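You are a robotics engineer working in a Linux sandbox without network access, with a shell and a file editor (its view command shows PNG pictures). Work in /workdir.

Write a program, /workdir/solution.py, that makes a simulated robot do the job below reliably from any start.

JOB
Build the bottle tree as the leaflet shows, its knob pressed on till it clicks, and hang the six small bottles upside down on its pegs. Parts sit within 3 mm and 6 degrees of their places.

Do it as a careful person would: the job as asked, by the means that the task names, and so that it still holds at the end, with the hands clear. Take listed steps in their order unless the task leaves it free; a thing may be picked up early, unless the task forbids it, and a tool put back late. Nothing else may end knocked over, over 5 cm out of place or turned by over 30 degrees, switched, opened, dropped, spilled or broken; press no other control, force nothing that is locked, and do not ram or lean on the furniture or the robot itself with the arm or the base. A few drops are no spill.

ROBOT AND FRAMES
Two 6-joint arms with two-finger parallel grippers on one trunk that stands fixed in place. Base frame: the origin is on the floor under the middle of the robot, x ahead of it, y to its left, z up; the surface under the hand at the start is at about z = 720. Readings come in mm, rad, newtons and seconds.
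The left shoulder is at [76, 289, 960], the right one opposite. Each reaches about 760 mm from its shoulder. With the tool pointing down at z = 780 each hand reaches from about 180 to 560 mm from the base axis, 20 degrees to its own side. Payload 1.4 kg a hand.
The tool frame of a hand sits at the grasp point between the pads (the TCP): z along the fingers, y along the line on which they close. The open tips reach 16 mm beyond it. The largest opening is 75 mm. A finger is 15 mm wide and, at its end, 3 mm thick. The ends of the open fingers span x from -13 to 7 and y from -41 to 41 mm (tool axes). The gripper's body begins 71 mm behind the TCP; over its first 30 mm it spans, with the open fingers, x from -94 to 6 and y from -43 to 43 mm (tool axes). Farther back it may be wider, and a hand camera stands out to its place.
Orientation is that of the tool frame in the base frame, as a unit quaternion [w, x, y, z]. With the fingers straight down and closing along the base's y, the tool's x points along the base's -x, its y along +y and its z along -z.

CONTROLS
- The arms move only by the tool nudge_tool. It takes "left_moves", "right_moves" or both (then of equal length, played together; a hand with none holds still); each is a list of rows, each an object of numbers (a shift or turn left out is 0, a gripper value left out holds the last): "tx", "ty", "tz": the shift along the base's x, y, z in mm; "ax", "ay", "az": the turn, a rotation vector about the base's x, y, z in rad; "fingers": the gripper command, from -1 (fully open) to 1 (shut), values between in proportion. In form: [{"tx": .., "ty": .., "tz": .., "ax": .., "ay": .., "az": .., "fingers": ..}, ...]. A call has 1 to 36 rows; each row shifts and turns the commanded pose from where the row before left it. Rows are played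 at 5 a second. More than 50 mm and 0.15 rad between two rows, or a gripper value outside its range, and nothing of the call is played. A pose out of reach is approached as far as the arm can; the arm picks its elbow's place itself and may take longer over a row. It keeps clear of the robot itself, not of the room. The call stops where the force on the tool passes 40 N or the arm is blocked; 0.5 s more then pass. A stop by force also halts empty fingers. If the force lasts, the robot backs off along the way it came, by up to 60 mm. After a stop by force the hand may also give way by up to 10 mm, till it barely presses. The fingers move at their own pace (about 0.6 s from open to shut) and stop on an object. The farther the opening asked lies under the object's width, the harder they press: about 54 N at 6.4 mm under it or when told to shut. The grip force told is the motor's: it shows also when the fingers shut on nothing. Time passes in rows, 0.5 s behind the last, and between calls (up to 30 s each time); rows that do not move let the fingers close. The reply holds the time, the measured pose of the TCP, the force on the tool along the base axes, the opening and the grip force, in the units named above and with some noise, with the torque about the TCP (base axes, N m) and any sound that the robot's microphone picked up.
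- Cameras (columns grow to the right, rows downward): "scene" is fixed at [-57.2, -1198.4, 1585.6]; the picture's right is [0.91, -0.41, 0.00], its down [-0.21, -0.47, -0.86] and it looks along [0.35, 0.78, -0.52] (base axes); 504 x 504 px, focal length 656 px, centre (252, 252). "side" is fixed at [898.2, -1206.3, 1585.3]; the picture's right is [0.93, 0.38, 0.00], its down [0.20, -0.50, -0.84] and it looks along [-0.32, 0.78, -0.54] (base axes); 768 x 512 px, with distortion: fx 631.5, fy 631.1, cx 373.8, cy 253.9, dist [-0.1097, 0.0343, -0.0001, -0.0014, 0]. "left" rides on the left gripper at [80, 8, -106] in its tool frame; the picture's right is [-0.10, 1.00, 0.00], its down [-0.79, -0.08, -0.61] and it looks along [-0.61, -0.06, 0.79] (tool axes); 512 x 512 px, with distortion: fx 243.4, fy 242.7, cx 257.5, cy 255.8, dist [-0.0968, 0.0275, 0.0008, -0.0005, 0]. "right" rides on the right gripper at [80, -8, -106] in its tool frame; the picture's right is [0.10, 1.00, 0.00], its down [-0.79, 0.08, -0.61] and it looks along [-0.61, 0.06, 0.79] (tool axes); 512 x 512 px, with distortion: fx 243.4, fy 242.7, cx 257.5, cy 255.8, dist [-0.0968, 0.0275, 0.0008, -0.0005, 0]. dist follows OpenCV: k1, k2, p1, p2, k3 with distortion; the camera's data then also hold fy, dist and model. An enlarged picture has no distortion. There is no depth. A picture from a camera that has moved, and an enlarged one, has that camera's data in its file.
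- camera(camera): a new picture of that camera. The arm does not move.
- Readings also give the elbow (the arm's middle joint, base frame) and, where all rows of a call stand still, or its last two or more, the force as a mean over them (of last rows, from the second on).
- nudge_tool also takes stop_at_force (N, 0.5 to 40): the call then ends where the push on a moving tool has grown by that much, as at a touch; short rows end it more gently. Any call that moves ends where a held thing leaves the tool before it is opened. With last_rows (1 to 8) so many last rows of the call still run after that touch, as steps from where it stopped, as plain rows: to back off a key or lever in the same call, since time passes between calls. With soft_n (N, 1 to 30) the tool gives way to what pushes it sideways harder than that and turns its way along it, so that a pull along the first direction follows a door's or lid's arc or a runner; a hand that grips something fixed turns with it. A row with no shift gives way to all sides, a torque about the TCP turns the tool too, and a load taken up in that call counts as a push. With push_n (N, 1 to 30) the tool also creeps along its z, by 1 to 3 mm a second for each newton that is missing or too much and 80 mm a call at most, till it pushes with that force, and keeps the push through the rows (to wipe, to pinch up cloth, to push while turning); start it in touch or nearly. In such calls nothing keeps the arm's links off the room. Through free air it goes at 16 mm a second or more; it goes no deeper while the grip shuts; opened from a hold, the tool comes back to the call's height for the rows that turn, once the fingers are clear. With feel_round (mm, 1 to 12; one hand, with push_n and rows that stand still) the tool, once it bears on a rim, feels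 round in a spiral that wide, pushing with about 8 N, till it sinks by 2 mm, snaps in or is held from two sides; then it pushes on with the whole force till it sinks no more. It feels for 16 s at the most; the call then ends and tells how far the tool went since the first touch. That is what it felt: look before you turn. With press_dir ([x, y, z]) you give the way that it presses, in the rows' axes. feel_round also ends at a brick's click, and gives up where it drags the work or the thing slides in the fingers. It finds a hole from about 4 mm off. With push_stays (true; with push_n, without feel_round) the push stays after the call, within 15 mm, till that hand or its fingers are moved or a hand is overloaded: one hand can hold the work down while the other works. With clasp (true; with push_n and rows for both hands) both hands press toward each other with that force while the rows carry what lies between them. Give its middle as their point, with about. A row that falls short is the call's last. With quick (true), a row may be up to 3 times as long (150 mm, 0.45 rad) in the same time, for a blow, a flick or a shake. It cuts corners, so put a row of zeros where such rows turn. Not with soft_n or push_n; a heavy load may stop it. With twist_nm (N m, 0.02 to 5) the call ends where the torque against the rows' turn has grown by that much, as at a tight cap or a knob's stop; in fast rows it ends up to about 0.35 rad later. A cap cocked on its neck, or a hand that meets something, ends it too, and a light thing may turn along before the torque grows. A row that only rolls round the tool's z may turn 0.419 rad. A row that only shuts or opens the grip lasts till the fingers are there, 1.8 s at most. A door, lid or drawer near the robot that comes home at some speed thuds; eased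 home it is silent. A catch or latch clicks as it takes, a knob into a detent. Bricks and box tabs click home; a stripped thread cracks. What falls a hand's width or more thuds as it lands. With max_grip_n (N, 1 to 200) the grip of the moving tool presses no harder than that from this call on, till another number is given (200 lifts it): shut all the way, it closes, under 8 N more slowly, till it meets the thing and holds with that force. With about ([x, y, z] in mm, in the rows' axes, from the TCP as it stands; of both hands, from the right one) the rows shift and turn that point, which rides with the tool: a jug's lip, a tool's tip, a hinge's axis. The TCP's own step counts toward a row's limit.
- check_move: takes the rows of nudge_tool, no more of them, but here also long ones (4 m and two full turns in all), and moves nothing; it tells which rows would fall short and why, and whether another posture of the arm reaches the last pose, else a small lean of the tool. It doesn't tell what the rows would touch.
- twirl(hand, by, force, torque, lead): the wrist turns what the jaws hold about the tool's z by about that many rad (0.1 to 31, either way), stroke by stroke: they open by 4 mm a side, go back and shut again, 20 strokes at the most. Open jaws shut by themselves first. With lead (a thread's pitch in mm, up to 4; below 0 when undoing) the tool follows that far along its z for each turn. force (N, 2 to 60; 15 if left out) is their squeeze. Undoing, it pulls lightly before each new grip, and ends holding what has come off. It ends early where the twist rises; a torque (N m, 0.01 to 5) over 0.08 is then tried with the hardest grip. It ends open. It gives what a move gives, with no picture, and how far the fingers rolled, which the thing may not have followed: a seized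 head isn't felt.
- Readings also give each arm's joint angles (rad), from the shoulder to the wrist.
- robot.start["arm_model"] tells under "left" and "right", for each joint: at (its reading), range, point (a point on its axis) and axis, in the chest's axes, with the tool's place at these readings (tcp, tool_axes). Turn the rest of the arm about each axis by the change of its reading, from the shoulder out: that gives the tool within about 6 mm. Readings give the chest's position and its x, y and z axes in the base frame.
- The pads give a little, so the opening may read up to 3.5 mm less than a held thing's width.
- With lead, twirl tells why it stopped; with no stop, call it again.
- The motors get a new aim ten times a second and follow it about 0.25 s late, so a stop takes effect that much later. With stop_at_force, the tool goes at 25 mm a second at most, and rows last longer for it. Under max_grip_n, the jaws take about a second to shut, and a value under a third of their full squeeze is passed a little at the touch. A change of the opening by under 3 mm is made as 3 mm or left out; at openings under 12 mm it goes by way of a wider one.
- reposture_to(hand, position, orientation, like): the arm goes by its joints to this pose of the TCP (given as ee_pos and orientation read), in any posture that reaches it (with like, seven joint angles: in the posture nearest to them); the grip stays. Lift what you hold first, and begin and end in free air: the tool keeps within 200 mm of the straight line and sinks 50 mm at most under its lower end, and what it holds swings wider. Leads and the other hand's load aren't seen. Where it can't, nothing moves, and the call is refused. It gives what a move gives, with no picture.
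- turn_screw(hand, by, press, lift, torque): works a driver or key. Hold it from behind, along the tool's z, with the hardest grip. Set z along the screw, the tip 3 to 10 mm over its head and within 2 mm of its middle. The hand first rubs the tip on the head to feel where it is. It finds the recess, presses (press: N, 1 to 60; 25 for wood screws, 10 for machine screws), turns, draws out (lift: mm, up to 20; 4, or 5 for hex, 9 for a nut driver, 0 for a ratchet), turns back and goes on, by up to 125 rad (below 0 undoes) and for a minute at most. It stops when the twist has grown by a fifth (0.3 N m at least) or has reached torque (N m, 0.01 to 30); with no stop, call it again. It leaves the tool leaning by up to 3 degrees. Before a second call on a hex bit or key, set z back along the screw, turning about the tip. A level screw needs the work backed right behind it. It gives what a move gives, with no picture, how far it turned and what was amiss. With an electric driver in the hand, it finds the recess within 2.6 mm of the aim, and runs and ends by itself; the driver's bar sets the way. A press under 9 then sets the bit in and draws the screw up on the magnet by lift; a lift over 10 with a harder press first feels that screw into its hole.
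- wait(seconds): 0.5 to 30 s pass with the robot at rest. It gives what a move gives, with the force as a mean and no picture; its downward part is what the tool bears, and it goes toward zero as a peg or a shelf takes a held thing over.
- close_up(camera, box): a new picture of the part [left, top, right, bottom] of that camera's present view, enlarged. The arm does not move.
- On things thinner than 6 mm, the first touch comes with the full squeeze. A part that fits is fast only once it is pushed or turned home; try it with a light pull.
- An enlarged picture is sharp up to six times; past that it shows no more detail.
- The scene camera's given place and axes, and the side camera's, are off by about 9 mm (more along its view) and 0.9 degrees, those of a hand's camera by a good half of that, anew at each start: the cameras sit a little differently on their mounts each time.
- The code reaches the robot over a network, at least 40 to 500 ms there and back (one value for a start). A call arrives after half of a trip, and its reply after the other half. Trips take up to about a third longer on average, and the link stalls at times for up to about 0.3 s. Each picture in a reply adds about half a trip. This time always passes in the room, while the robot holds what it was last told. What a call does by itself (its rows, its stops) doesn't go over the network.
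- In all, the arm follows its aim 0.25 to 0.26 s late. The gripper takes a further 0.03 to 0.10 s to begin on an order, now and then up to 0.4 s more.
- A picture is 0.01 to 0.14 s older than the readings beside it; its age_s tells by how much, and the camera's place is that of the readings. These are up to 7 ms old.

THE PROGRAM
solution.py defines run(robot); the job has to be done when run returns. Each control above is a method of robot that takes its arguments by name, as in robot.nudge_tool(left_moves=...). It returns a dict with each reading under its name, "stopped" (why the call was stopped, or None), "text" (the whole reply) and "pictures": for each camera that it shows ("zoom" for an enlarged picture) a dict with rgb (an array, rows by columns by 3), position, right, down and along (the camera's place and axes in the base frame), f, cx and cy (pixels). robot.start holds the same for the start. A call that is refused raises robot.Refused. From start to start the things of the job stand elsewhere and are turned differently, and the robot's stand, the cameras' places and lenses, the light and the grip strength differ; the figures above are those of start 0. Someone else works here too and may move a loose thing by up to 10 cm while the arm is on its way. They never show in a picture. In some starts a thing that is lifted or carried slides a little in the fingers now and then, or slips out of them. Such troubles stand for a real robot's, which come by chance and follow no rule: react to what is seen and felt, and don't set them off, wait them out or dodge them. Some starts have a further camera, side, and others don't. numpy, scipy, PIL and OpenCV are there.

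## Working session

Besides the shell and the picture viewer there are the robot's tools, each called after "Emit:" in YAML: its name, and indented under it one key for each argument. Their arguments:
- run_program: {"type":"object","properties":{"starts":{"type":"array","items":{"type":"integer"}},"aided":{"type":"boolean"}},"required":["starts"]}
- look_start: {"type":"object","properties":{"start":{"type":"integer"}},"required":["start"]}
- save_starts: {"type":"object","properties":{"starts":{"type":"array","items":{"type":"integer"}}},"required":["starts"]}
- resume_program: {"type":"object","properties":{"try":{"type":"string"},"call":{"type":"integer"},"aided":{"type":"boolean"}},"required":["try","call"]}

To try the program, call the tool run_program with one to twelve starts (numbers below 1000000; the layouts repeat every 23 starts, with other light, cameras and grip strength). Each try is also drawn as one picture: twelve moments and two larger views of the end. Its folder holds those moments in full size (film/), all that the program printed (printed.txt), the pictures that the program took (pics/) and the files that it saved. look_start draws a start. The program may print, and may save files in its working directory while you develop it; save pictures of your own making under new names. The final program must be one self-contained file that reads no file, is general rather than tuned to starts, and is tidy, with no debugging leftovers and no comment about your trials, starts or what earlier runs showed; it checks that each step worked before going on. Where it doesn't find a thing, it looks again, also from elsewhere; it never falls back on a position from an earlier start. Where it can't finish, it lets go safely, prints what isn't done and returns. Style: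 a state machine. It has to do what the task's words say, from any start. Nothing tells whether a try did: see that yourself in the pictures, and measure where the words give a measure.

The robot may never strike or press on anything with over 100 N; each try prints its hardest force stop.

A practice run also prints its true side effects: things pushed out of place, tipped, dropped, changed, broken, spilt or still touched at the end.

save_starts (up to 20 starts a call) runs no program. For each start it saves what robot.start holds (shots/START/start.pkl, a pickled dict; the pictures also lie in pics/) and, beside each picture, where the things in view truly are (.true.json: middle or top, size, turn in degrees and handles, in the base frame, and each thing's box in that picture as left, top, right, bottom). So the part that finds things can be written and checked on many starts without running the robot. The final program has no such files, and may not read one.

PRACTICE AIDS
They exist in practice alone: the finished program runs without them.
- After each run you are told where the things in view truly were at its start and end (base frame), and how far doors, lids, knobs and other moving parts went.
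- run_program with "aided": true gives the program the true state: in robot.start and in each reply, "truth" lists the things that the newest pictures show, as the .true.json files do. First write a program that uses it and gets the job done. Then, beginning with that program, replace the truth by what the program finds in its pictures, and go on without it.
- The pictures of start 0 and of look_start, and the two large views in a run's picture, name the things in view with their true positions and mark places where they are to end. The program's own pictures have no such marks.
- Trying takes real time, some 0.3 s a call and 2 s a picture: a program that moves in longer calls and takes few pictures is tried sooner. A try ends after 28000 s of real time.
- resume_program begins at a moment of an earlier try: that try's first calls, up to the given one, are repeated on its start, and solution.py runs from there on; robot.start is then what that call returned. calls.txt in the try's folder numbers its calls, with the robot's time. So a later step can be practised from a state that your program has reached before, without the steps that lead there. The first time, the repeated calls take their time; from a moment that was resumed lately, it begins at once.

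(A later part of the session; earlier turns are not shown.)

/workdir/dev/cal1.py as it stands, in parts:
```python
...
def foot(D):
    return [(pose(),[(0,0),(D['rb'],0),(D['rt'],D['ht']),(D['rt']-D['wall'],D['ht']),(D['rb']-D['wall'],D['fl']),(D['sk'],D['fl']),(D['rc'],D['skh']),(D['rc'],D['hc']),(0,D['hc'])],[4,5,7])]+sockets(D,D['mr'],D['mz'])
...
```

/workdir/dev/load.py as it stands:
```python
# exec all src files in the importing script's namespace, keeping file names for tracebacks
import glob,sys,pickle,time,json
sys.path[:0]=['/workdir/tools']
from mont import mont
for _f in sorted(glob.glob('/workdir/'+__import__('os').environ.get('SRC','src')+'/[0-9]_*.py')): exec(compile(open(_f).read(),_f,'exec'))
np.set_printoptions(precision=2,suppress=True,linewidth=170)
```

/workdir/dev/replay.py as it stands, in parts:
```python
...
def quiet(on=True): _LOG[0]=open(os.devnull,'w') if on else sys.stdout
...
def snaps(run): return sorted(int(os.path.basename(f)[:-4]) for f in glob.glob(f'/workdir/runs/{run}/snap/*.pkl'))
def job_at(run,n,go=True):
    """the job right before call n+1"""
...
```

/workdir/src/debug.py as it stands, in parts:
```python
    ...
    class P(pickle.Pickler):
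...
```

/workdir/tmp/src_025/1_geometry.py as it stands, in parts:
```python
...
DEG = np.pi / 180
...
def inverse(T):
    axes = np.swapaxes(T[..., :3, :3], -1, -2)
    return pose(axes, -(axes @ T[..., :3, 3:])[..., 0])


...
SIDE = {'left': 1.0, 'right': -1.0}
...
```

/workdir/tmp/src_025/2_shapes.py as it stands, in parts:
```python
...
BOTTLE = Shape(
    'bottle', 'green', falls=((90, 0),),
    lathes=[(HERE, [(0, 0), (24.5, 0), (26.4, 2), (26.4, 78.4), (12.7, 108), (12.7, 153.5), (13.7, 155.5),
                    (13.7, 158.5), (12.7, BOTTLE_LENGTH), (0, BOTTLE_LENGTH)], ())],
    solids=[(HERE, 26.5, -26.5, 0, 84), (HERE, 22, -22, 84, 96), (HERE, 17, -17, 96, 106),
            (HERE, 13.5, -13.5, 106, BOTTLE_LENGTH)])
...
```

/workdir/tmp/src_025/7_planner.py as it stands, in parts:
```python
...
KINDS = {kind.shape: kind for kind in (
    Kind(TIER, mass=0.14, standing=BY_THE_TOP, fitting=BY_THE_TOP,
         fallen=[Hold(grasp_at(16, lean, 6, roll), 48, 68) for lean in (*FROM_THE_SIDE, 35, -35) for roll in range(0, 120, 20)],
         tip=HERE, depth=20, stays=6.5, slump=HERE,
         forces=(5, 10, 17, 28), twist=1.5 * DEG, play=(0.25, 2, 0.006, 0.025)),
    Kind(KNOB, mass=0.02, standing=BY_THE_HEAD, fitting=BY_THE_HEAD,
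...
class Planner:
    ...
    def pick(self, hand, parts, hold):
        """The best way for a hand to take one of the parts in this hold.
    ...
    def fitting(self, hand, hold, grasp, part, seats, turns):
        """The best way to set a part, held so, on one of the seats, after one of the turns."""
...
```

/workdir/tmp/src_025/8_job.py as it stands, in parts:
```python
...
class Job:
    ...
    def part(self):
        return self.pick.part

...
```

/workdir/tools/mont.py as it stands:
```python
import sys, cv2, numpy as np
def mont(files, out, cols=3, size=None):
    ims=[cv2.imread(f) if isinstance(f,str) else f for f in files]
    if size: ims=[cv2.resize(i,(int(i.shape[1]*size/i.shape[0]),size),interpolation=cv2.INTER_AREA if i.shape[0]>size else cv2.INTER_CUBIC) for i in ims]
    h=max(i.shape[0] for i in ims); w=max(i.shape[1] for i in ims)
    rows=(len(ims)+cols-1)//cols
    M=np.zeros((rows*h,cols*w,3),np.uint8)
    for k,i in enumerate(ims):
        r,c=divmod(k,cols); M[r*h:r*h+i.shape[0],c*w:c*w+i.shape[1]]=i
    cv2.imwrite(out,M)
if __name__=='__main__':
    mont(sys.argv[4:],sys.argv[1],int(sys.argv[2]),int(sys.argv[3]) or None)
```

Emit:
run_program:
  starts: [220,243,211,213,214,216,218,219]

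```text
start 220: the program ran to its end; ended at 1245 s after 809 calls; force stops 0; side effects: none; picture: runs/025_start220/film.png
truly, at the start (base frame, mm): bottle tree foot middle [485.0, -162.0, 785.0], turned -171.0 degrees; upper tier middle [617.0, 98.0, 768.0], turned -162.0 degrees; draining peg middle [418.0, 191.0, 785.0], turned -100.0 degrees; small sauce bottle middle [408.0, -378.0, 800.0], turned 136.0 degrees; draining peg middle [468.0, 182.0, 785.0], turned -100.0 degrees; small sauce bottle middle [358.0, -493.0, 800.0], turned -159.0 degrees; draining peg middle [410.0, 142.0, 785.0], turned -100.0 degrees; small sauce bottle middle [604.0, -602.0, 800.0], turned 40.0 degrees; draining peg middle [459.0, 133.0, 785.0], turned -100.0 degrees; small sauce bottle middle [499.0, -430.0, 800.0], turned 41.0 degrees; draining peg middle [401.0, 92.0, 785.0], turned -100.0 degrees; small sauce bottle middle [710.0, -217.0, 800.0], turned -147.0 degrees; draining peg middle [450.0, 84.0, 785.0], turned -100.0 degrees; small sauce bottle middle [822.0, -227.0, 800.0], turned 79.0 degrees; top knob middle [616.0, 330.0, 738.0], turned 44.0 degrees; peg holder middle [434.0, 137.0, 740.0], turned -100.0 degrees
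truly, at the end (base frame, mm): bottle tree foot middle [473.0, -138.0, 785.0], turned -57.0 degrees; upper tier middle [482.0, -132.0, 878.0], turned -56.0 degrees; small sauce bottle middle [386.0, -194.0, 853.0], turned -33.0 degrees; small sauce bottle middle [380.0, -93.0, 956.0], turned 48.0 degrees; small sauce bottle middle [559.0, -80.0, 955.0], turned 177.0 degrees; small sauce bottle middle [566.0, -184.0, 853.0], turned 31.0 degrees; small sauce bottle middle [466.0, -34.0, 853.0], turned -18.0 degrees; small sauce bottle middle [483.0, -239.0, 957.0], turned 151.0 degrees; top knob middle [473.0, -138.0, 933.0], turned 96.0 degrees; peg holder middle [435.0, 138.0, 740.0], turned -101.0 degrees
The bottle tree is built and the six bottles hang on it.
calls 809 t 1243 cpu 98 {'survey': 2, 'turn': 11, 'fetch': 19, 'enter': 14, 'regrip': 0, 'put_down': 3, 'check': 14} ['the right hand cannot reach there', 'a move was cut short (stopped in row 7 (left', 'there is no way to turn the tree', 'there is no way to turn the tree', 'there is no way to turn the tree', 'there is no way to turn the tree', 'there is no way to turn the tree', 'there is no way to turn the tree', 'there is no way to turn the tree']

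start 243: the program ran to its end; ended at 1128 s after 847 calls; force stops 0; side effects: none; picture: runs/025_start243/film.png
truly, at the start (base frame, mm): bottle tree foot middle [485.0, -162.0, 785.0], turned -171.0 degrees; upper tier middle [617.0, 98.0, 768.0], turned -162.0 degrees; draining peg middle [418.0, 191.0, 785.0], turned -100.0 degrees; small sauce bottle middle [408.0, -378.0, 800.0], turned 136.0 degrees; draining peg middle [468.0, 182.0, 785.0], turned -100.0 degrees; small sauce bottle middle [358.0, -493.0, 800.0], turned -159.0 degrees; draining peg middle [410.0, 141.0, 785.0], turned -100.0 degrees; small sauce bottle middle [604.0, -602.0, 800.0], turned 40.0 degrees; draining peg middle [459.0, 133.0, 785.0], turned -100.0 degrees; small sauce bottle middle [499.0, -430.0, 800.0], turned 41.0 degrees; draining peg middle [401.0, 92.0, 785.0], turned -100.0 degrees; small sauce bottle middle [710.0, -217.0, 800.0], turned -147.0 degrees; draining peg middle [450.0, 84.0, 785.0], turned -100.0 degrees; small sauce bottle middle [822.0, -227.0, 800.0], turned 79.0 degrees; top knob middle [616.0, 330.0, 738.0], turned 44.0 degrees; peg holder middle [434.0, 137.0, 740.0], turned -100.0 degrees
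truly, at the end (base frame, mm): bottle tree foot middle [482.0, -136.0, 785.0], turned 175.0 degrees; upper tier middle [481.0, -147.0, 878.0], turned 175.0 degrees; small sauce bottle middle [491.0, -33.0, 853.0], turned -140.0 degrees; draining peg middle [543.0, -107.0, 918.0], turned 170.0 degrees; small sauce bottle middle [575.0, -92.0, 955.0], turned -39.0 degrees; small sauce bottle middle [566.0, -196.0, 853.0], turned -147.0 degrees; small sauce bottle middle [388.0, -180.0, 853.0], turned -124.0 degrees; small sauce bottle middle [474.0, -239.0, 955.0], turned 15.0 degrees; small sauce bottle middle [397.0, -76.0, 955.0], turned 36.0 degrees; top knob middle [482.0, -136.0, 933.0], turned -5.0 degrees; peg holder middle [435.0, 137.0, 740.0], turned -100.0 degrees
The bottle tree is built and the six bottles hang on it.
calls 847 t 1128 cpu 107 {'survey': 1, 'turn': 5, 'fetch': 17, 'enter': 14, 'regrip': 0, 'put_down': 2, 'check': 14} ['the right hand cannot reach there']

start 211: the program ran to its end; ended at 936 s after 658 calls; force stops 0; side effects: none; picture: runs/025_start211/film.png
truly, at the start (base frame, mm): bottle tree foot middle [453.0, -14.0, 785.0], turned -179.0 degrees; upper tier middle [487.0, 266.0, 768.0], turned 165.0 degrees; draining peg middle [306.0, 266.0, 785.0], turned -95.0 degrees; small sauce bottle middle [466.0, -332.0, 800.0], turned -110.0 degrees; draining peg middle [356.0, 261.0, 785.0], turned -95.0 degrees; small sauce bottle middle [765.0, -338.0, 800.0], turned 100.0 degrees; draining peg middle [301.0, 216.0, 785.0], turned -95.0 degrees; small sauce bottle middle [382.0, -416.0, 800.0], turned -43.0 degrees; draining peg middle [351.0, 211.0, 785.0], turned -95.0 degrees; small sauce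 bottle middle [588.0, -209.0, 800.0], turned 56.0 degrees; draining peg middle [297.0, 166.0, 785.0], turned -95.0 degrees; small sauce bottle middle [740.0, -215.0, 800.0], turned -85.0 degrees; draining peg middle [347.0, 161.0, 785.0], turned -95.0 degrees; small sauce bottle middle [486.0, -470.0, 800.0], turned 96.0 degrees; top knob middle [532.0, 381.0, 738.0], turned 101.0 degrees; peg holder middle [326.0, 213.0, 740.0], turned -95.0 degrees
truly, at the end (base frame, mm): bottle tree foot middle [462.0, -27.0, 785.0], turned -30.0 degrees; upper tier middle [467.0, -17.0, 878.0], turned -30.0 degrees; small sauce bottle middle [359.0, -26.0, 956.0], turned -112.0 degrees; small sauce bottle middle [409.0, 62.0, 853.0], turned 5.0 degrees; small sauce bottle middle [514.0, -116.0, 955.0], turned 64.0 degrees; small sauce bottle middle [411.0, -117.0, 853.0], turned 138.0 degrees; small sauce bottle middle [565.0, -26.0, 853.0], turned 91.0 degrees; small sauce bottle middle [513.0, 63.0, 955.0], turned -167.0 degrees; top knob middle [462.0, -27.0, 933.0], turned -169.0 degrees; peg holder middle [328.0, 212.0, 740.0], turned -96.0 degrees
The bottle tree is built and the six bottles hang on it.
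calls 658 t 935 cpu 86 {'survey': 1, 'turn': 3, 'fetch': 14, 'enter': 14, 'regrip': 0, 'put_down': 0, 'check': 14} []

start 213: the program ran to its end; ended at 68 s after 40 calls; force stops 0; side effects: bt tier is still touched; picture: runs/025_start213/film.png
truly, at the start (base frame, mm): bottle tree foot middle [501.0, 58.0, 785.0], turned 87.0 degrees; upper tier middle [581.0, 341.0, 768.0], turned -8.0 degrees; draining peg middle [399.0, 347.0, 785.0], turned -71.0 degrees; small sauce bottle middle [497.0, -144.0, 800.0], turned -127.0 degrees; draining peg middle [447.0, 363.0, 785.0], turned -71.0 degrees; small sauce bottle middle [510.0, -298.0, 800.0], turned -24.0 degrees; draining peg middle [415.0, 300.0, 785.0], turned -71.0 degrees; small sauce bottle middle [691.0, -73.0, 800.0], turned 151.0 degrees; draining peg middle [463.0, 316.0, 785.0], turned -71.0 degrees; small sauce bottle middle [522.0, -405.0, 800.0], turned 79.0 degrees; draining peg middle [431.0, 252.0, 785.0], turned -71.0 degrees; small sauce bottle middle [420.0, -413.0, 800.0], turned -111.0 degrees; draining peg middle [479.0, 268.0, 785.0], turned -71.0 degrees; small sauce bottle middle [684.0, -288.0, 800.0], turned 50.0 degrees; top knob middle [494.0, 512.0, 738.0], turned -105.0 degrees; peg holder middle [439.0, 308.0, 740.0], turned -71.0 degrees
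truly, at the end (base frame, mm): bottle tree foot middle [501.0, 58.0, 785.0], turned 87.0 degrees; upper tier middle [507.0, 67.0, 879.0], turned -33.0 degrees; draining peg middle [399.0, 347.0, 785.0], turned -71.0 degrees; small sauce bottle middle [497.0, -144.0, 800.0], turned -127.0 degrees; draining peg middle [447.0, 363.0, 785.0], turned -71.0 degrees; small sauce bottle middle [510.0, -298.0, 800.0], turned -24.0 degrees; draining peg middle [415.0, 300.0, 785.0], turned -71.0 degrees; small sauce bottle middle [691.0, -73.0, 800.0], turned 151.0 degrees; draining peg middle [463.0, 316.0, 785.0], turned -71.0 degrees; small sauce bottle middle [522.0, -405.0, 800.0], turned 79.0 degrees; draining peg middle [431.0, 252.0, 785.0], turned -71.0 degrees; small sauce bottle middle [420.0, -413.0, 800.0], turned -111.0 degrees; draining peg middle [479.0, 268.0, 785.0], turned -71.0 degrees; small sauce bottle middle [684.0, -288.0, 800.0], turned 50.0 degrees; top knob middle [494.0, 512.0, 738.0], turned -105.0 degrees; peg holder middle [439.0, 308.0, 740.0], turned -71.0 degrees
ERROR ef.put(part, seat.owner, local, to_part @ spread(across, across, along, tilt, tilt, turn) @ to_part.T)
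    ~~~~~~~~~~~~~~~^^^^^^^^^^^^^^^^^^^^^^^^^^^^^^^^^^^^^^^^^^^^^^^^^^^^^^^^^^^^^^^^^^^^^^^^^^^^^^^^^^^^^^^^^^^^^^^^
  File "solution.py", line 2860, in f
    _OPS.append((name, *refs, B.pose(J.eyes.cameras['scene'])))
                                     ~~~~~~~~~~~~~~^^^^^^^^^
KeyError: 'scene'

calls 40 t 67 cpu 22 {'survey': 1, 'turn': 0, 'fetch': 1, 'enter': 1, 'regrip': 0, 'put_down': 0, 'check': 0} []

start 214: the program ran to its end; ended at 917 s after 662 calls; force stops 0; side effects: none; picture: runs/025_start214/film.png
truly, at the start (base frame, mm): bottle tree foot middle [470.0, -71.0, 785.0], turned -74.0 degrees; upper tier middle [379.0, 384.0, 768.0], turned 93.0 degrees; draining peg middle [342.0, 263.0, 785.0], turned -111.0 degrees; small sauce bottle middle [485.0, -379.0, 800.0], turned 113.0 degrees; draining peg middle [389.0, 245.0, 785.0], turned -111.0 degrees; small sauce bottle middle [375.0, -481.0, 800.0], turned 78.0 degrees; draining peg middle [324.0, 216.0, 785.0], turned -111.0 degrees; small sauce bottle middle [576.0, -449.0, 800.0], turned -94.0 degrees; draining peg middle [371.0, 198.0, 785.0], turned -111.0 degrees; small sauce bottle middle [679.0, -94.0, 800.0], turned -112.0 degrees; draining peg middle [306.0, 169.0, 785.0], turned -111.0 degrees; small sauce bottle middle [636.0, -300.0, 800.0], turned 98.0 degrees; draining peg middle [353.0, 151.0, 785.0], turned -111.0 degrees; small sauce bottle middle [464.0, -297.0, 800.0], turned -160.0 degrees; top knob middle [621.0, 335.0, 738.0], turned 11.0 degrees; peg holder middle [347.0, 207.0, 740.0], turned -111.0 degrees
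truly, at the end (base frame, mm): bottle tree foot middle [467.0, -63.0, 785.0], turned 95.0 degrees; upper tier middle [474.0, -72.0, 878.0], turned -144.0 degrees; small sauce bottle middle [364.0, -73.0, 955.0], turned -58.0 degrees; small sauce bottle middle [510.0, 31.0, 955.0], turned -100.0 degrees; small sauce bottle middle [526.0, -148.0, 956.0], turned 110.0 degrees; small sauce bottle middle [423.0, -157.0, 853.0], turned -9.0 degrees; small sauce bottle middle [408.0, 22.0, 853.0], turned -118.0 degrees; small sauce bottle middle [571.0, -54.0, 853.0], turned -91.0 degrees; top knob middle [467.0, -63.0, 933.0], turned 136.0 degrees; peg holder middle [348.0, 207.0, 740.0], turned -112.0 degrees
The bottle tree is built and the six bottles hang on it.
calls 662 t 917 cpu 82 {'survey': 1, 'turn': 4, 'fetch': 14, 'enter': 14, 'regrip': 0, 'put_down': 0, 'check': 14} []

start 216: the program ran to its end; ended at 852 s after 621 calls; force stops 0; side effects: none; picture: runs/025_start216/film.png
truly, at the start (base frame, mm): bottle tree foot middle [398.0, 158.0, 785.0], turned -83.0 degrees; upper tier middle [566.0, 381.0, 768.0], turned 99.0 degrees; draining peg middle [300.0, 470.0, 785.0], turned -84.0 degrees; small sauce bottle middle [453.0, -161.0, 800.0], turned -139.0 degrees; draining peg middle [350.0, 475.0, 785.0], turned -84.0 degrees; small sauce bottle middle [678.0, 89.0, 800.0], turned 88.0 degrees; draining peg middle [305.0, 420.0, 785.0], turned -84.0 degrees; small sauce bottle middle [380.0, -49.0, 800.0], turned 114.0 degrees; draining peg middle [355.0, 426.0, 785.0], turned -84.0 degrees; small sauce bottle middle [624.0, -288.0, 800.0], turned 148.0 degrees; draining peg middle [311.0, 371.0, 785.0], turned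 -84.0 degrees; small sauce bottle middle [567.0, -50.0, 800.0], turned -125.0 degrees; draining peg middle [361.0, 376.0, 785.0], turned -84.0 degrees; small sauce bottle middle [664.0, -187.0, 800.0], turned 85.0 degrees; top knob middle [502.0, 575.0, 738.0], turned 123.0 degrees; peg holder middle [330.0, 423.0, 740.0], turned -84.0 degrees
truly, at the end (base frame, mm): bottle tree foot middle [407.0, 151.0, 785.0], turned -13.0 degrees; upper tier middle [397.0, 148.0, 878.0], turned 106.0 degrees; small sauce bottle middle [482.0, 79.0, 955.0], turned -142.0 degrees; small sauce bottle middle [506.0, 181.0, 853.0], turned 74.0 degrees; small sauce bottle middle [332.0, 222.0, 853.0], turned 46.0 degrees; small sauce bottle middle [433.0, 250.0, 956.0], turned -32.0 degrees; small sauce bottle middle [383.0, 50.0, 853.0], turned 149.0 degrees; small sauce bottle middle [308.0, 121.0, 955.0], turned 126.0 degrees; top knob middle [407.0, 151.0, 933.0], turned 139.0 degrees; peg holder middle [333.0, 424.0, 740.0], turned -84.0 degrees
The bottle tree is built and the six bottles hang on it.
calls 621 t 852 cpu 75 {'survey': 1, 'turn': 1, 'fetch': 14, 'enter': 14, 'regrip': 0, 'put_down': 0, 'check': 14} []

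start 218: the program ran to its end; ended at 1161 s after 748 calls; force stops 0; side effects: none; picture: runs/025_start218/film.png
truly, at the start (base frame, mm): bottle tree foot middle [598.0, -88.0, 785.0], turned 86.0 degrees; upper tier middle [674.0, 160.0, 768.0], turned -140.0 degrees; draining peg middle [468.0, 215.0, 785.0], turned -78.0 degrees; small sauce bottle middle [420.0, -286.0, 800.0], turned 172.0 degrees; draining peg middle [517.0, 225.0, 785.0], turned -78.0 degrees; small sauce bottle middle [393.0, -96.0, 800.0], turned 107.0 degrees; draining peg middle [478.0, 166.0, 785.0], turned -78.0 degrees; small sauce bottle middle [500.0, -311.0, 800.0], turned 55.0 degrees; draining peg middle [527.0, 176.0, 785.0], turned -78.0 degrees; small sauce bottle middle [441.0, -502.0, 800.0], turned 121.0 degrees; draining peg middle [488.0, 117.0, 785.0], turned -78.0 degrees; small sauce bottle middle [699.0, -285.0, 800.0], turned 53.0 degrees; draining peg middle [537.0, 128.0, 785.0], turned -78.0 degrees; small sauce bottle middle [632.0, -408.0, 800.0], turned -172.0 degrees; top knob middle [638.0, 279.0, 738.0], turned -157.0 degrees; peg holder middle [503.0, 171.0, 740.0], turned -78.0 degrees
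truly, at the end (base frame, mm): bottle tree foot middle [503.0, -44.0, 785.0], turned 121.0 degrees; upper tier middle [513.0, -49.0, 878.0], turned -119.0 degrees; small sauce bottle middle [594.0, -94.0, 955.0], turned 55.0 degrees; small sauce bottle middle [413.0, 6.0, 853.0], turned 108.0 degrees; small sauce bottle middle [505.0, -147.0, 853.0], turned -153.0 degrees; small sauce bottle middle [415.0, -97.0, 956.0], turned 99.0 degrees; small sauce bottle middle [593.0, 9.0, 853.0], turned -144.0 degrees; small sauce bottle middle [503.0, 60.0, 955.0], turned -41.0 degrees; top knob middle [504.0, -44.0, 933.0], turned 175.0 degrees; peg holder middle [502.0, 171.0, 740.0], turned -78.0 degrees
The bottle tree is built and the six bottles hang on it.
calls 748 t 1159 cpu 89 {'survey': 1, 'turn': 6, 'fetch': 15, 'enter': 14, 'regrip': 0, 'put_down': 1, 'check': 14} []

start 219: the program ran to its end; ended at 910 s after 645 calls; force stops 0; side effects: none; picture: runs/025_start219/film.png
truly, at the start (base frame, mm): bottle tree foot middle [500.0, -49.0, 785.0], turned -93.0 degrees; upper tier middle [572.0, 186.0, 768.0], turned 88.0 degrees; draining peg middle [414.0, 254.0, 785.0], turned -121.0 degrees; small sauce bottle middle [511.0, -277.0, 800.0], turned -23.0 degrees; draining peg middle [457.0, 228.0, 785.0], turned -121.0 degrees; small sauce bottle middle [383.0, -499.0, 800.0], turned 97.0 degrees; draining peg middle [388.0, 211.0, 785.0], turned -121.0 degrees; small sauce bottle middle [679.0, -374.0, 800.0], turned -34.0 degrees; draining peg middle [431.0, 185.0, 785.0], turned -121.0 degrees; small sauce bottle middle [707.0, -173.0, 800.0], turned -159.0 degrees; draining peg middle [363.0, 168.0, 785.0], turned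 -121.0 degrees; small sauce bottle middle [398.0, -269.0, 800.0], turned -149.0 degrees; draining peg middle [406.0, 142.0, 785.0], turned -121.0 degrees; small sauce bottle middle [437.0, -380.0, 800.0], turned -43.0 degrees; top knob middle [549.0, 448.0, 738.0], turned 165.0 degrees; peg holder middle [410.0, 198.0, 740.0], turned -121.0 degrees
truly, at the end (base frame, mm): bottle tree foot middle [488.0, -42.0, 785.0], turned 96.0 degrees; upper tier middle [492.0, -32.0, 878.0], turned -24.0 degrees; small sauce bottle middle [591.0, -32.0, 853.0], turned 74.0 degrees; small sauce bottle middle [530.0, 52.0, 955.0], turned -56.0 degrees; small sauce bottle middle [385.0, -52.0, 956.0], turned 94.0 degrees; small sauce bottle middle [445.0, -136.0, 853.0], turned -11.0 degrees; small sauce bottle middle [427.0, 42.0, 853.0], turned -115.0 degrees; small sauce bottle middle [549.0, -125.0, 955.0], turned 55.0 degrees; top knob middle [488.0, -42.0, 933.0], turned -53.0 degrees; peg holder middle [409.0, 197.0, 740.0], turned -121.0 degrees
The bottle tree is built and the six bottles hang on it.
calls 645 t 910 cpu 80 {'survey': 1, 'turn': 4, 'fetch': 14, 'enter': 14, 'regrip': 0, 'put_down': 0, 'check': 14} []
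```

```bash
cd /workdir; python tools/mont.py tmp/m.jpg 2 420 runs/025_start213/pics/000_side.png runs/025_start213/pics/000_scene.png; cat runs/025_start213/pics/000_scene.json; echo; grep -n "SETBACK\|stopped" runs/025_start220/log.txt | cut -c1-330; grep -n "SETBACK" runs/025_start243/log.txt
```

```text
{"position": [-1109.8, 1183.9, 1997.4], "right": [-0.5618, -0.8273, 0.0], "down": [-0.4209, 0.2858, -0.8609], "along": [0.7122, -0.4836, -0.5088], "f": 692.4, "cx": 252.0, "cy": 252.0, "age_s": 0.057}
58:  !! SETBACK the right hand cannot reach there
1084:  #704 t1080 nudge l7 p[383.7 348.6 913.3] F[-0.7  0.2  0. ] w0.0 g44.7 stopped in row 7 (left hand): the held thing left the tool; the commanded pose is now the measured one
1085:  !! SETBACK a move was cut short (stopped in row 7 (left hand): the held thing left the tool; the commanded pose is now the measured one)
1123:  !! SETBACK there is no way to turn the tree
1128:  !! SETBACK there is no way to turn the tree
1132:  !! SETBACK there is no way to turn the tree
1136:  !! SETBACK there is no way to turn the tree
1140:  !! SETBACK there is no way to turn the tree
1144:  !! SETBACK there is no way to turn the tree
1148:  !! SETBACK there is no way to turn the tree
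54:  !! SETBACK the right hand cannot reach there
```

View /workdir/tmp/m.jpg

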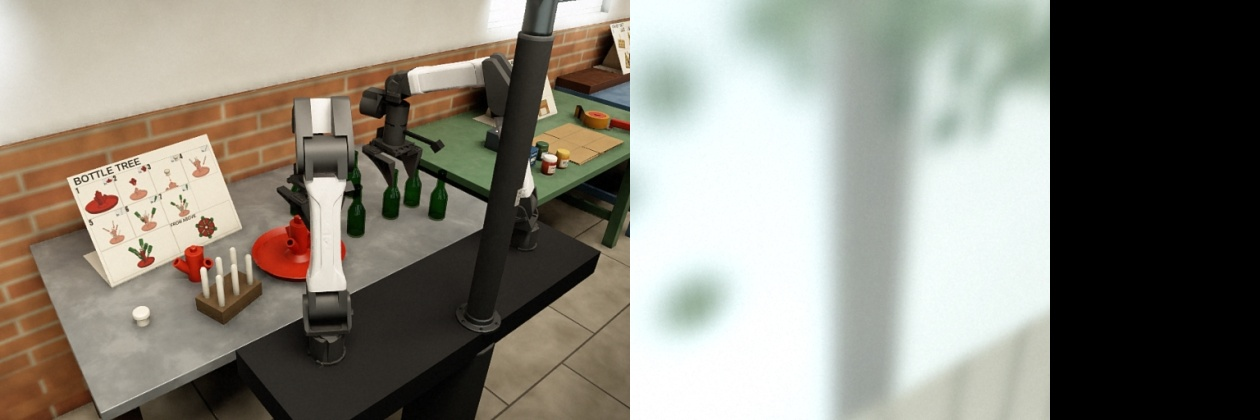

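```bash
cd /workdir && sed -i "s/B.pose(J.eyes.cameras\['scene'\])/B.pose(J.holder)/" src/debug.py && tools/lg.sh 025_start220 1062 1185 'peg|hold|knob' | grep -v "trim\|look"; tools/lg.sh 025_start220 20 85 'peg|hold|knob|foot|tier'
```

```text
 #686 t1054 r10 p[ 450.8 -181.1 970.4] F[ 0.8 -0.8 3.1]
 #688 t1057 r7 p[ 475.1 -151.4 914.8] F[ 0.7 -0.4 2.7]
 #690 t1059 r1 p[ 477. -151.4 914.3] F[-0.5 -1.2 1.5]
 #691 t1062 r11 p[ 474.8 -143.7 912.8] F[-5.9 -2.9 0.1]
 #692 t1063 r2 p[ 473.7 -141.5 912.9] F[ 0.9 -0.6 -1.7]
 #693 t1064 r2 p[ 473.5 -141. 912.9] F[ 2.5 0.9 -0.2]
 #694 t1066 r1 p[ 473.5 -141. 912.9] F[ 2.7 0.5 -0.7]
 #695 t1068 r7 p[ 436.4 -150.4 972.1] F[ 0.3 -1.8 -3.9]
== choose @696 t1068 cpu84 
== fetch @697 t1068 cpu84 left bott1
 #698 t1071 r10 p[ 286.8 -333.3 1019.9] F[3.6 0.8 2.4]
 #699 t1074 l8 p[338.3 349.9 916.7] F[-0.8 1.7 2.8]
 #701 t1076 l7 p[374. 346.1 854.7] F[0. 1.3 3.3]
 #703 t1078 l1 p[375.3 345.9 854.6] F[-0.8 1.3 2.9]
 #704 t1080 l7 p[383.7 348.6 913.3] F[-0.7 0.2 0. ] stopped in row 7 (left hand): the held thing left the tool; the commanded pose is now the measured
 !! SETBACK a move was cut short (stopped in row 7 (left hand): the held thing left the tool; the commanded pose is now the measured one)
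== recover @704 t1080 cpu84 
 #705 t1081 repos l0 p[384. 347.8 913.5] F[-0.2 0. -1.1]
 #706 t1082 repos r0 p[ 285.3 -331.5 1020.2] F[-1.7 0.2 -1.1]
== choose @706 t1082 cpu84 
== survey @707 t1082 cpu84 
 confirm foot0 True
 confirm hold0 True
 find bott1 True [370.7 358. 720.1] yaw -0 up 1.00
== choose @711 t1082 cpu86 
== fetch @712 t1082 cpu86 left bott1
 #713 t1088 l5 p[344.8 342.8 917.8] F[5.6 2.8 0.1]
 #715 t1090 l7 p[376. 349.6 855.6] F[-0.6 -1.7 3.1]
 #717 t1092 l1 p[378.3 350. 856. ] F[ 0.2 -1.9 5. ]
 #718 t1094 l7 p[379. 349.1 914. ] F[ 0.8 0.5 -5.7]
== choose @718 t1094 cpu86 
== hand_over @718 t1094 cpu86 
 #719 t1100 l21 p[ 380.6 274.7 1012.2] F[ 3.1 3.3 -0.8]
 #720 t1104 r17 p[ 436.4 122.3 1028.4] F[-8.2 -5.2 -0.7]
 confirm bott1 True
 #726 t1109 r7 p[ 446.4 188.1 1013. ] F[-9.3 -8.9 -0.6]
 #728 t1110 r2 p[ 442.3 188. 1014.4] F[-10.1 -6.8 -1.9]
 #729 t1112 r2 p[ 439.9 187.5 1017.6] F[-1.3 -1.3 -0.9]
 #730 t1113 r1 p[ 439.7 187.5 1017.9] F[-2.4 -2.3 -0.3]
 #731 t1114 l2 p[ 380.7 273.7 1011.6] F[ 0.7 -0.8 -1. ]
 #732 t1116 l1 p[ 380.7 273.8 1011.7] F[ 1.5 1.9 -1.8]
 #733 t1118 l8 p[ 332.4 323.1 1031.7] F[-0.3 -6.7 -0.8]
== choose @733 t1118 cpu89 
== turn @733 t1118 cpu89 
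 #734 t1123 r20 p[ 295.9 -335.9 1019.3] F[ 4.2 -0.2 2.3]
 !! SETBACK there is no way to turn the tree
== recover @734 t1123 cpu89 
 miss [-142.5 -164.7 79.7 -32.6 -13.7 6.2] sd [2.4 1.9 1.1]
== choose @734 t1123 cpu89 
== turn @734 t1123 cpu89 
 !! SETBACK there is no way to turn the tree
== recover @734 t1123 cpu90 
== choose @734 t1123 cpu90 
== turn @734 t1123 cpu90 
 !! SETBACK there is no way to turn the tree
== recover @734 t1123 cpu90 
== choose @734 t1123 cpu90 
== turn @734 t1123 cpu90 
 !! SETBACK there is no way to turn the tree
== recover @734 t1123 cpu90 
== choose @734 t1123 cpu90 
== turn @734 t1123 cpu90 
 !! SETBACK there is no way to turn the tree
== recover @734 t1123 cpu90 
== choose @734 t1123 cpu90 
== turn @734 t1123 cpu90 
 !! SETBACK there is no way to turn the tree
== recover @734 t1123 cpu90 
== choose @734 t1123 cpu90 
== turn @734 t1123 cpu90 
 !! SETBACK there is no way to turn the tree
== recover @734 t1123 cpu90 
== choose @734 t1123 cpu90 
== put_down @734 t1123 cpu90 
 #735 t1130 l24 p[ 305.6 325.8 1024.1] F[ 0.9 1.9 -2.6]
 #736 t1134 r18 p[ 522.7 0.4 1033.8] F[-6.7 -3.1 -3.1]
 #737 t1140 l24 p[ 507.9 146.6 1019.6] F[-8.5 -2.4 -0.8]
 #739 t1143 l7 p[509. 81.7 998.8] F[9.2 1.8 0.1]
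 #741 t1144 l2 p[ 511.6 85.6 1001.4] F[ 4. -0.5 -1.6]
 #742 t1146 l1 p[ 511.2 85.8 1001.8] F[ 3. -1.1 0.1]
 #743 t1147 r2 p[ 523.2 0.5 1034.3] F[-0.6 0.1 -1.4]
 #744 t1148 r1 p[ 523.2 0.5 1034.3] F[-1.1 -0.7 -1.1]
 #745 t1150 r7 p[ 492.5 -47.1 1071. ] F[6.6 2.6 1.1]
 #746 t1154 r14 p[ 286.7 -333.3 1015.5] F[ 3.3 -0.3 3. ]
 #747 t1160 l26 p[565.2 377.3 914. ] F[-8.2 0.1 -0.3]
 #749 t1163 l12 p[565.4 380.7 859.2] F[ 0.2 -0.9 1. ]
 #750 t1164 l2 p[565.8 379.4 860.1] F[1.1 0. 0.3]
 #751 t1166 l1 p[565.8 379.2 860.2] F[1. 0.1 0.9]
 #752 t1168 l7 p[516.2 368.3 909.1] F[ 5.9 1.2 -2. ]
== choose @753 t1168 cpu91 
== fetch @754 t1168 cpu92 left bott1
 #755 t1170 l4 p[518. 371.4 907.7] F[-6.3 -2. -1.5]
 #757 t1173 l7 p[568.5 379. 859.1] F[-7. -2.3 1.4]
 #759 t1174 l1 p[569.6 379.5 860.1] F[-6.9 -1.5 0.6]
 #760 t1177 l7 p[570.1 378.5 918.2] F[ 0.2 0.7 -5.9]
== choose @760 t1177 cpu92 
== hand_over @760 t1177 cpu92 
 #761 t1182 l20 p[488.3 267.3 992.2] F[ 6.3 2.5 -2.5]
 #762 t1186 r18 p[ 483.2 119.9 1020.2] F[-5.5 -5.3 -0.9]
 #15 look scene f412 bott0:q0.99 bott1:q1.00 bott2:q1.00 bott3:q1.00 bott4:q0.84 bott5:q1.00
== gather @15 t14 cpu15 
== fetch @15 t14 cpu15 right bott0
 #16 t33 l9 p[ 306.6 333.4 1015.6] F[3.8 0. 3.9]
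 #17 t36 r13 p[ 644.8 -228.3 832.2] F[-6.2 -1.2 1.7]
 #18 look right f243 bott0:q0.87s28d3 bott1:q0.97s9d2
 confirm bott0 True
 #23 t41 r9 p[ 712.5 -214.1 827.8] F[-11.7 -1.8 1. ]
 #24 look right f272 bott0:q0.87s21
 #25 t42 r2 p[ 711.6 -217.5 829.4] F[ 9.2 1. -3.2]
 #26 t43 r2 p[ 710.9 -211.1 831.7] F[-8.9 -1.1 0.8]
 #27 t44 r2 p[ 714.5 -212.4 834.7] F[-4.7 -0.5 2. ]
 #28 t46 r2 p[ 716.1 -214. 836.2] F[-4.8 -0.7 2.2]
 trim [ 7.3 1.3 3.1 -0.2 0.5 0.4] -> [ 0.8 0.9 2.1 0. -0.8 0.1]
 #29 t47 r1 p[ 717.8 -214.6 837.5] F[-0.9 -0.4 1.9]
 #30 t49 r8 p[ 718.5 -214.3 894.4] F[-1.9 -0.5 -5.9]
== choose @30 t49 cpu16 
== put_down @30 t49 cpu16 
 #31 t53 r16 p[ 526. -516.1 882.8] F[ 0.3 -0.2 0.6]
 #32 look right f243 bott0:q0.92s17d5 bott1:q0.90 bott3:q0.85s10 bott4:q0.94s19d4
 #33 t56 r10 p[ 533.8 -519.5 842.2] F[-0.2 -1.2 3.5]
 #34 t58 r2 p[ 533.9 -519.6 842.4] F[-0.3 -0.4 -0.8]
 #35 t59 r1 p[ 533.9 -519.6 842.4] F[-0.1 -0.5 0.2]
 #36 t61 r7 p[ 476. -531.3 872.6] F[ 6.1 -3.4 -1.7]
 #37 look right f243 bott0:q0.71s13d9 bott1:q0.93 bott3:q0.80s28 bott4:q0.92
== choose @37 t61 cpu17 
 #38 look scene f412 bott0:q0.93 bott1:q1.00 bott2:q1.00 bott3:q0.86 bott4:q0.81 bott5:q0.98
== gather @38 t61 cpu17 
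== fetch @38 t61 cpu17 right bott1
 #39 t67 r20 p[ 748.1 -213.4 823.4] F[2. 0.2 1.9]
 #40 look right f243 bott1:q0.97s28
 confirm bott1 True
 #45 t71 r8 p[ 803.3 -222.6 830.1] F[-13.9 -1.1 2.9]
 #46 look right f1194 bott1:q0.85s18
 #47 t72 r2 p[ 803.1 -226.1 831.5] F[12.1 1.3 -4.5]
 #48 t74 r2 p[ 803.9 -226. 833.5] F[-0.1 -0.8 0.9]
 #49 t75 r2 p[ 804.2 -225.8 832.6] F[ 7.5 1.5 -1.4]
 trim [ 4.6 4.1 -2.1 -0.3 0.6 -0.1] -> [ 1.6 0.3 -1.5 -0. -1. 0. ]
 !! SETBACK the right hand cannot reach there
== recover @49 t75 cpu18 
 #50 t76 r2 p[ 804.2 -225.4 832.8] F[ 5.3 0.1 -1.7]
 #51 t77 r1 p[ 804.2 -225.4 832.8] F[ 5.3 0.2 -1.1]
 #52 t79 r7 p[ 754.7 -228.6 833.8] F[10.1 0.7 -3.4]
== choose @52 t79 cpu18 
 #53 look scene f412 bott0:q0.79 bott1:q1.00 bott2:q1.00 bott3:q1.00 bott4:q0.77 bott5:q1.00
== gather @53 t79 cpu18 
== fetch @53 t79 cpu18 right bott1
 #54 t81 r4 p[ 751.8 -225.6 843.2] F[10.3 1.4 -3.7]
 #55 look right f243 bott1:q0.98s18
 #56 t84 r7 p[ 803.3 -221.9 842.7] F[-13.6 -1. 3.8]
 #57 look right f1148 bott1:q0.48
 #58 look right f243 bott1:q0.85s28
 confirm bott1 True
 #63 t87 r2 p[ 803.6 -222.7 844.9] F[-4.5 -0.1 1.8]
 #64 t88 r2 p[ 804.1 -224.1 846.3] F[2.7 0.9 0.6]
 trim [ 3.3 2.7 -1.1 -0.3 0.3 0.1] -> [-0. 0.5 -0.8 0.7 -0.4 -0.1]
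 #65 t90 r6 p[ 818.3 -224.5 844.6] F[-11.3 -0.6 4. ]
 #66 t91 r1 p[ 818.2 -224.3 843.8] F[-11.7 -1.6 3.5]
 #67 t94 r8 p[ 820.2 -223. 922.4] F[ 6.7 1. -4.5]
== choose @67 t94 cpu19 
== put_down @67 t94 cpu19 
 #68 t99 r23 p[389.7 341.2 895.2] F[-6.2 -9.9 0.4]
 #69 look right f243 bott1:q0.73d3
 #70 t103 r12 p[391.2 340. 845.1] F[-7.1 -7.2 2. ]
 #71 t104 r2 p[390.3 339.2 845.2] F[-0.4 0.4 -1.1]
 #72 t105 r1 p[390.4 339. 845.2] F[ 1.4 2.6 -0.5]
```

```bash
cd /workdir/dev && export OMP_NUM_THREADS=1 OPENBLAS_NUM_THREADS=1 && cat > t_220.py <<'E'
from replay import *
np.set_printoptions(precision=2,suppress=True,linewidth=200)
quiet()
for n in (685,696,733):
    n=max(s for s in snaps('025_start220') if s<=n)
    J,_=job_at('025_start220',n,go=False);B,P=J.belief,J.planner;k=KINDS[BOTTLE];part=J.bottles[1]
    seats=[s for s in J.seats if not s.part];print(n,J.debug_state,len(seats),J.foot.local[:3,3])
    for hand in SIDE:
      for hold,grasp in [(h,h.grasp) for h in k.fitting]+[(J.pick.hold,inverse(part.local))]*(part.parent==hand):
        print('  ',hand,k.fitting.index(hold),' '.join('%d:%.1f'%(t,c) for t in range(-180,181,15) if (c:=P.fitting(hand,hold,grasp,part,seats,np.array([t*DEG]))[0])<99))
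print(inverse(part.local),J.pick.hold.grasp)
E
python t_220.py
```

```text
684 turn 1 [ 489.55 -135.25  720.2 ]
   left 0 -180:6.3 -165:6.0 -150:5.8 -135:6.0 135:5.5 150:5.7 165:6.0 180:6.3
   left 1 -180:6.4 -165:6.1 -150:5.7 -135:5.5 -120:6.4 120:5.2 135:5.4 150:5.7 165:6.1 180:6.4
   left 2 -180:7.0 -165:6.4 -150:5.9 -135:5.5 -120:5.2 -105:7.1 105:5.0 120:5.1 135:5.4 150:5.9 165:6.4 180:7.0
   right 0 -180:7.5 -165:6.3 -150:5.8 -135:5.5 -120:5.2 -105:4.8 -90:4.5 -75:4.3 -60:4.3 -45:6.7 180:7.5
   right 1 -180:6.5 -165:6.1 -150:5.8 -135:5.8 -120:5.9 -105:5.4 -90:4.7 -75:4.2 -60:3.9 -45:3.7 -30:4.3 165:6.5 180:6.5
   right 2 -180:6.4 -165:6.2 -150:6.2 -135:6.5 -120:8.2 -105:6.8 -90:5.3 -75:4.5 -60:3.9 -45:3.6 -30:3.3 -15:3.7 150:6.0 165:6.1 180:6.4
696 choose 1 [ 485.26 -124.23  720.15]
   left 0 -180:6.4 -165:6.0 -150:5.7 -135:5.4 -120:5.1 -105:4.9 -90:6.2 165:6.6 180:6.4
   left 1 -180:6.4 -165:6.0 -150:5.8 -135:5.5 -120:5.1 -105:4.9 -90:4.6 -75:7.1 150:6.5 165:6.1 180:6.4
   left 2 -180:6.4 -165:6.3 -150:6.2 -135:5.9 -120:5.4 -105:4.9 -90:4.5 -75:4.2 135:6.9 150:5.8 165:6.1 180:6.4
   right 0 -135:6.1 -120:5.3 -105:4.9 -90:4.5 -75:4.2 -60:3.9 -45:3.6 -30:3.4 -15:3.6
   right 1 -150:6.0 -135:5.5 -120:5.1 -105:4.9 -90:4.9 -75:5.0 -60:4.3 -45:3.7 -30:3.2 -15:3.0 0:0.4
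   right 2 -165:6.1 -150:5.7 -135:5.4 -120:5.3 -105:5.4 -90:5.9 -75:6.6 -60:5.1 -45:4.1 -30:3.4 -15:2.9 0:0.1 15:3.0
733 choose 1 [ 484.95 -124.03  720.01]
   left 0 -180:9.9 -165:9.5 -150:9.2 -135:8.9 -120:8.6 -105:8.4 -90:9.4 165:10.2 180:9.9
   left 1 -180:9.8 -165:9.5 -150:9.3 -135:9.0 -120:8.6 -105:8.4 -90:8.1 -75:10.3 150:10.1 165:9.6 180:9.8
   left 2 -180:9.9 -165:9.8 -150:9.7 -135:9.4 -120:8.9 -105:8.4 -90:8.0 -75:7.7 135:10.8 150:9.3 165:9.6 180:9.9
   right 0 -135:9.7 -120:8.8 -105:8.4 -90:8.0 -75:7.7 -60:7.4 -45:7.1 -30:6.9 -15:7.1
   right 1 -150:9.5 -135:9.0 -120:8.6 -105:8.4 -90:8.4 -75:8.5 -60:7.8 -45:7.2 -30:6.7 -15:6.5 0:0.4
   right 2 -165:9.6 -150:9.2 -135:8.9 -120:8.8 -105:8.9 -90:9.4 -75:10.0 -60:8.6 -45:7.7 -30:6.9 -15:6.4 0:0.1 15:6.5
   right 0 -135:10.2 -120:8.9 -105:8.4 -90:8.0 -75:7.7 -60:7.3 -45:7.1 -30:7.0 -15:7.5
[[-0.77 -0.49  0.4  -0.68]
 [ 0.44 -0.87 -0.23  0.38]
 [ 0.46 -0.    0.89 31.99]
 [ 0.    0.    0.    1.  ]] [[ 0.87  0.   -0.5   0.  ]
 [ 0.    1.    0.    0.  ]
 [ 0.5   0.    0.87 32.  ]
 [ 0.    0.    0.    1.  ]]
```

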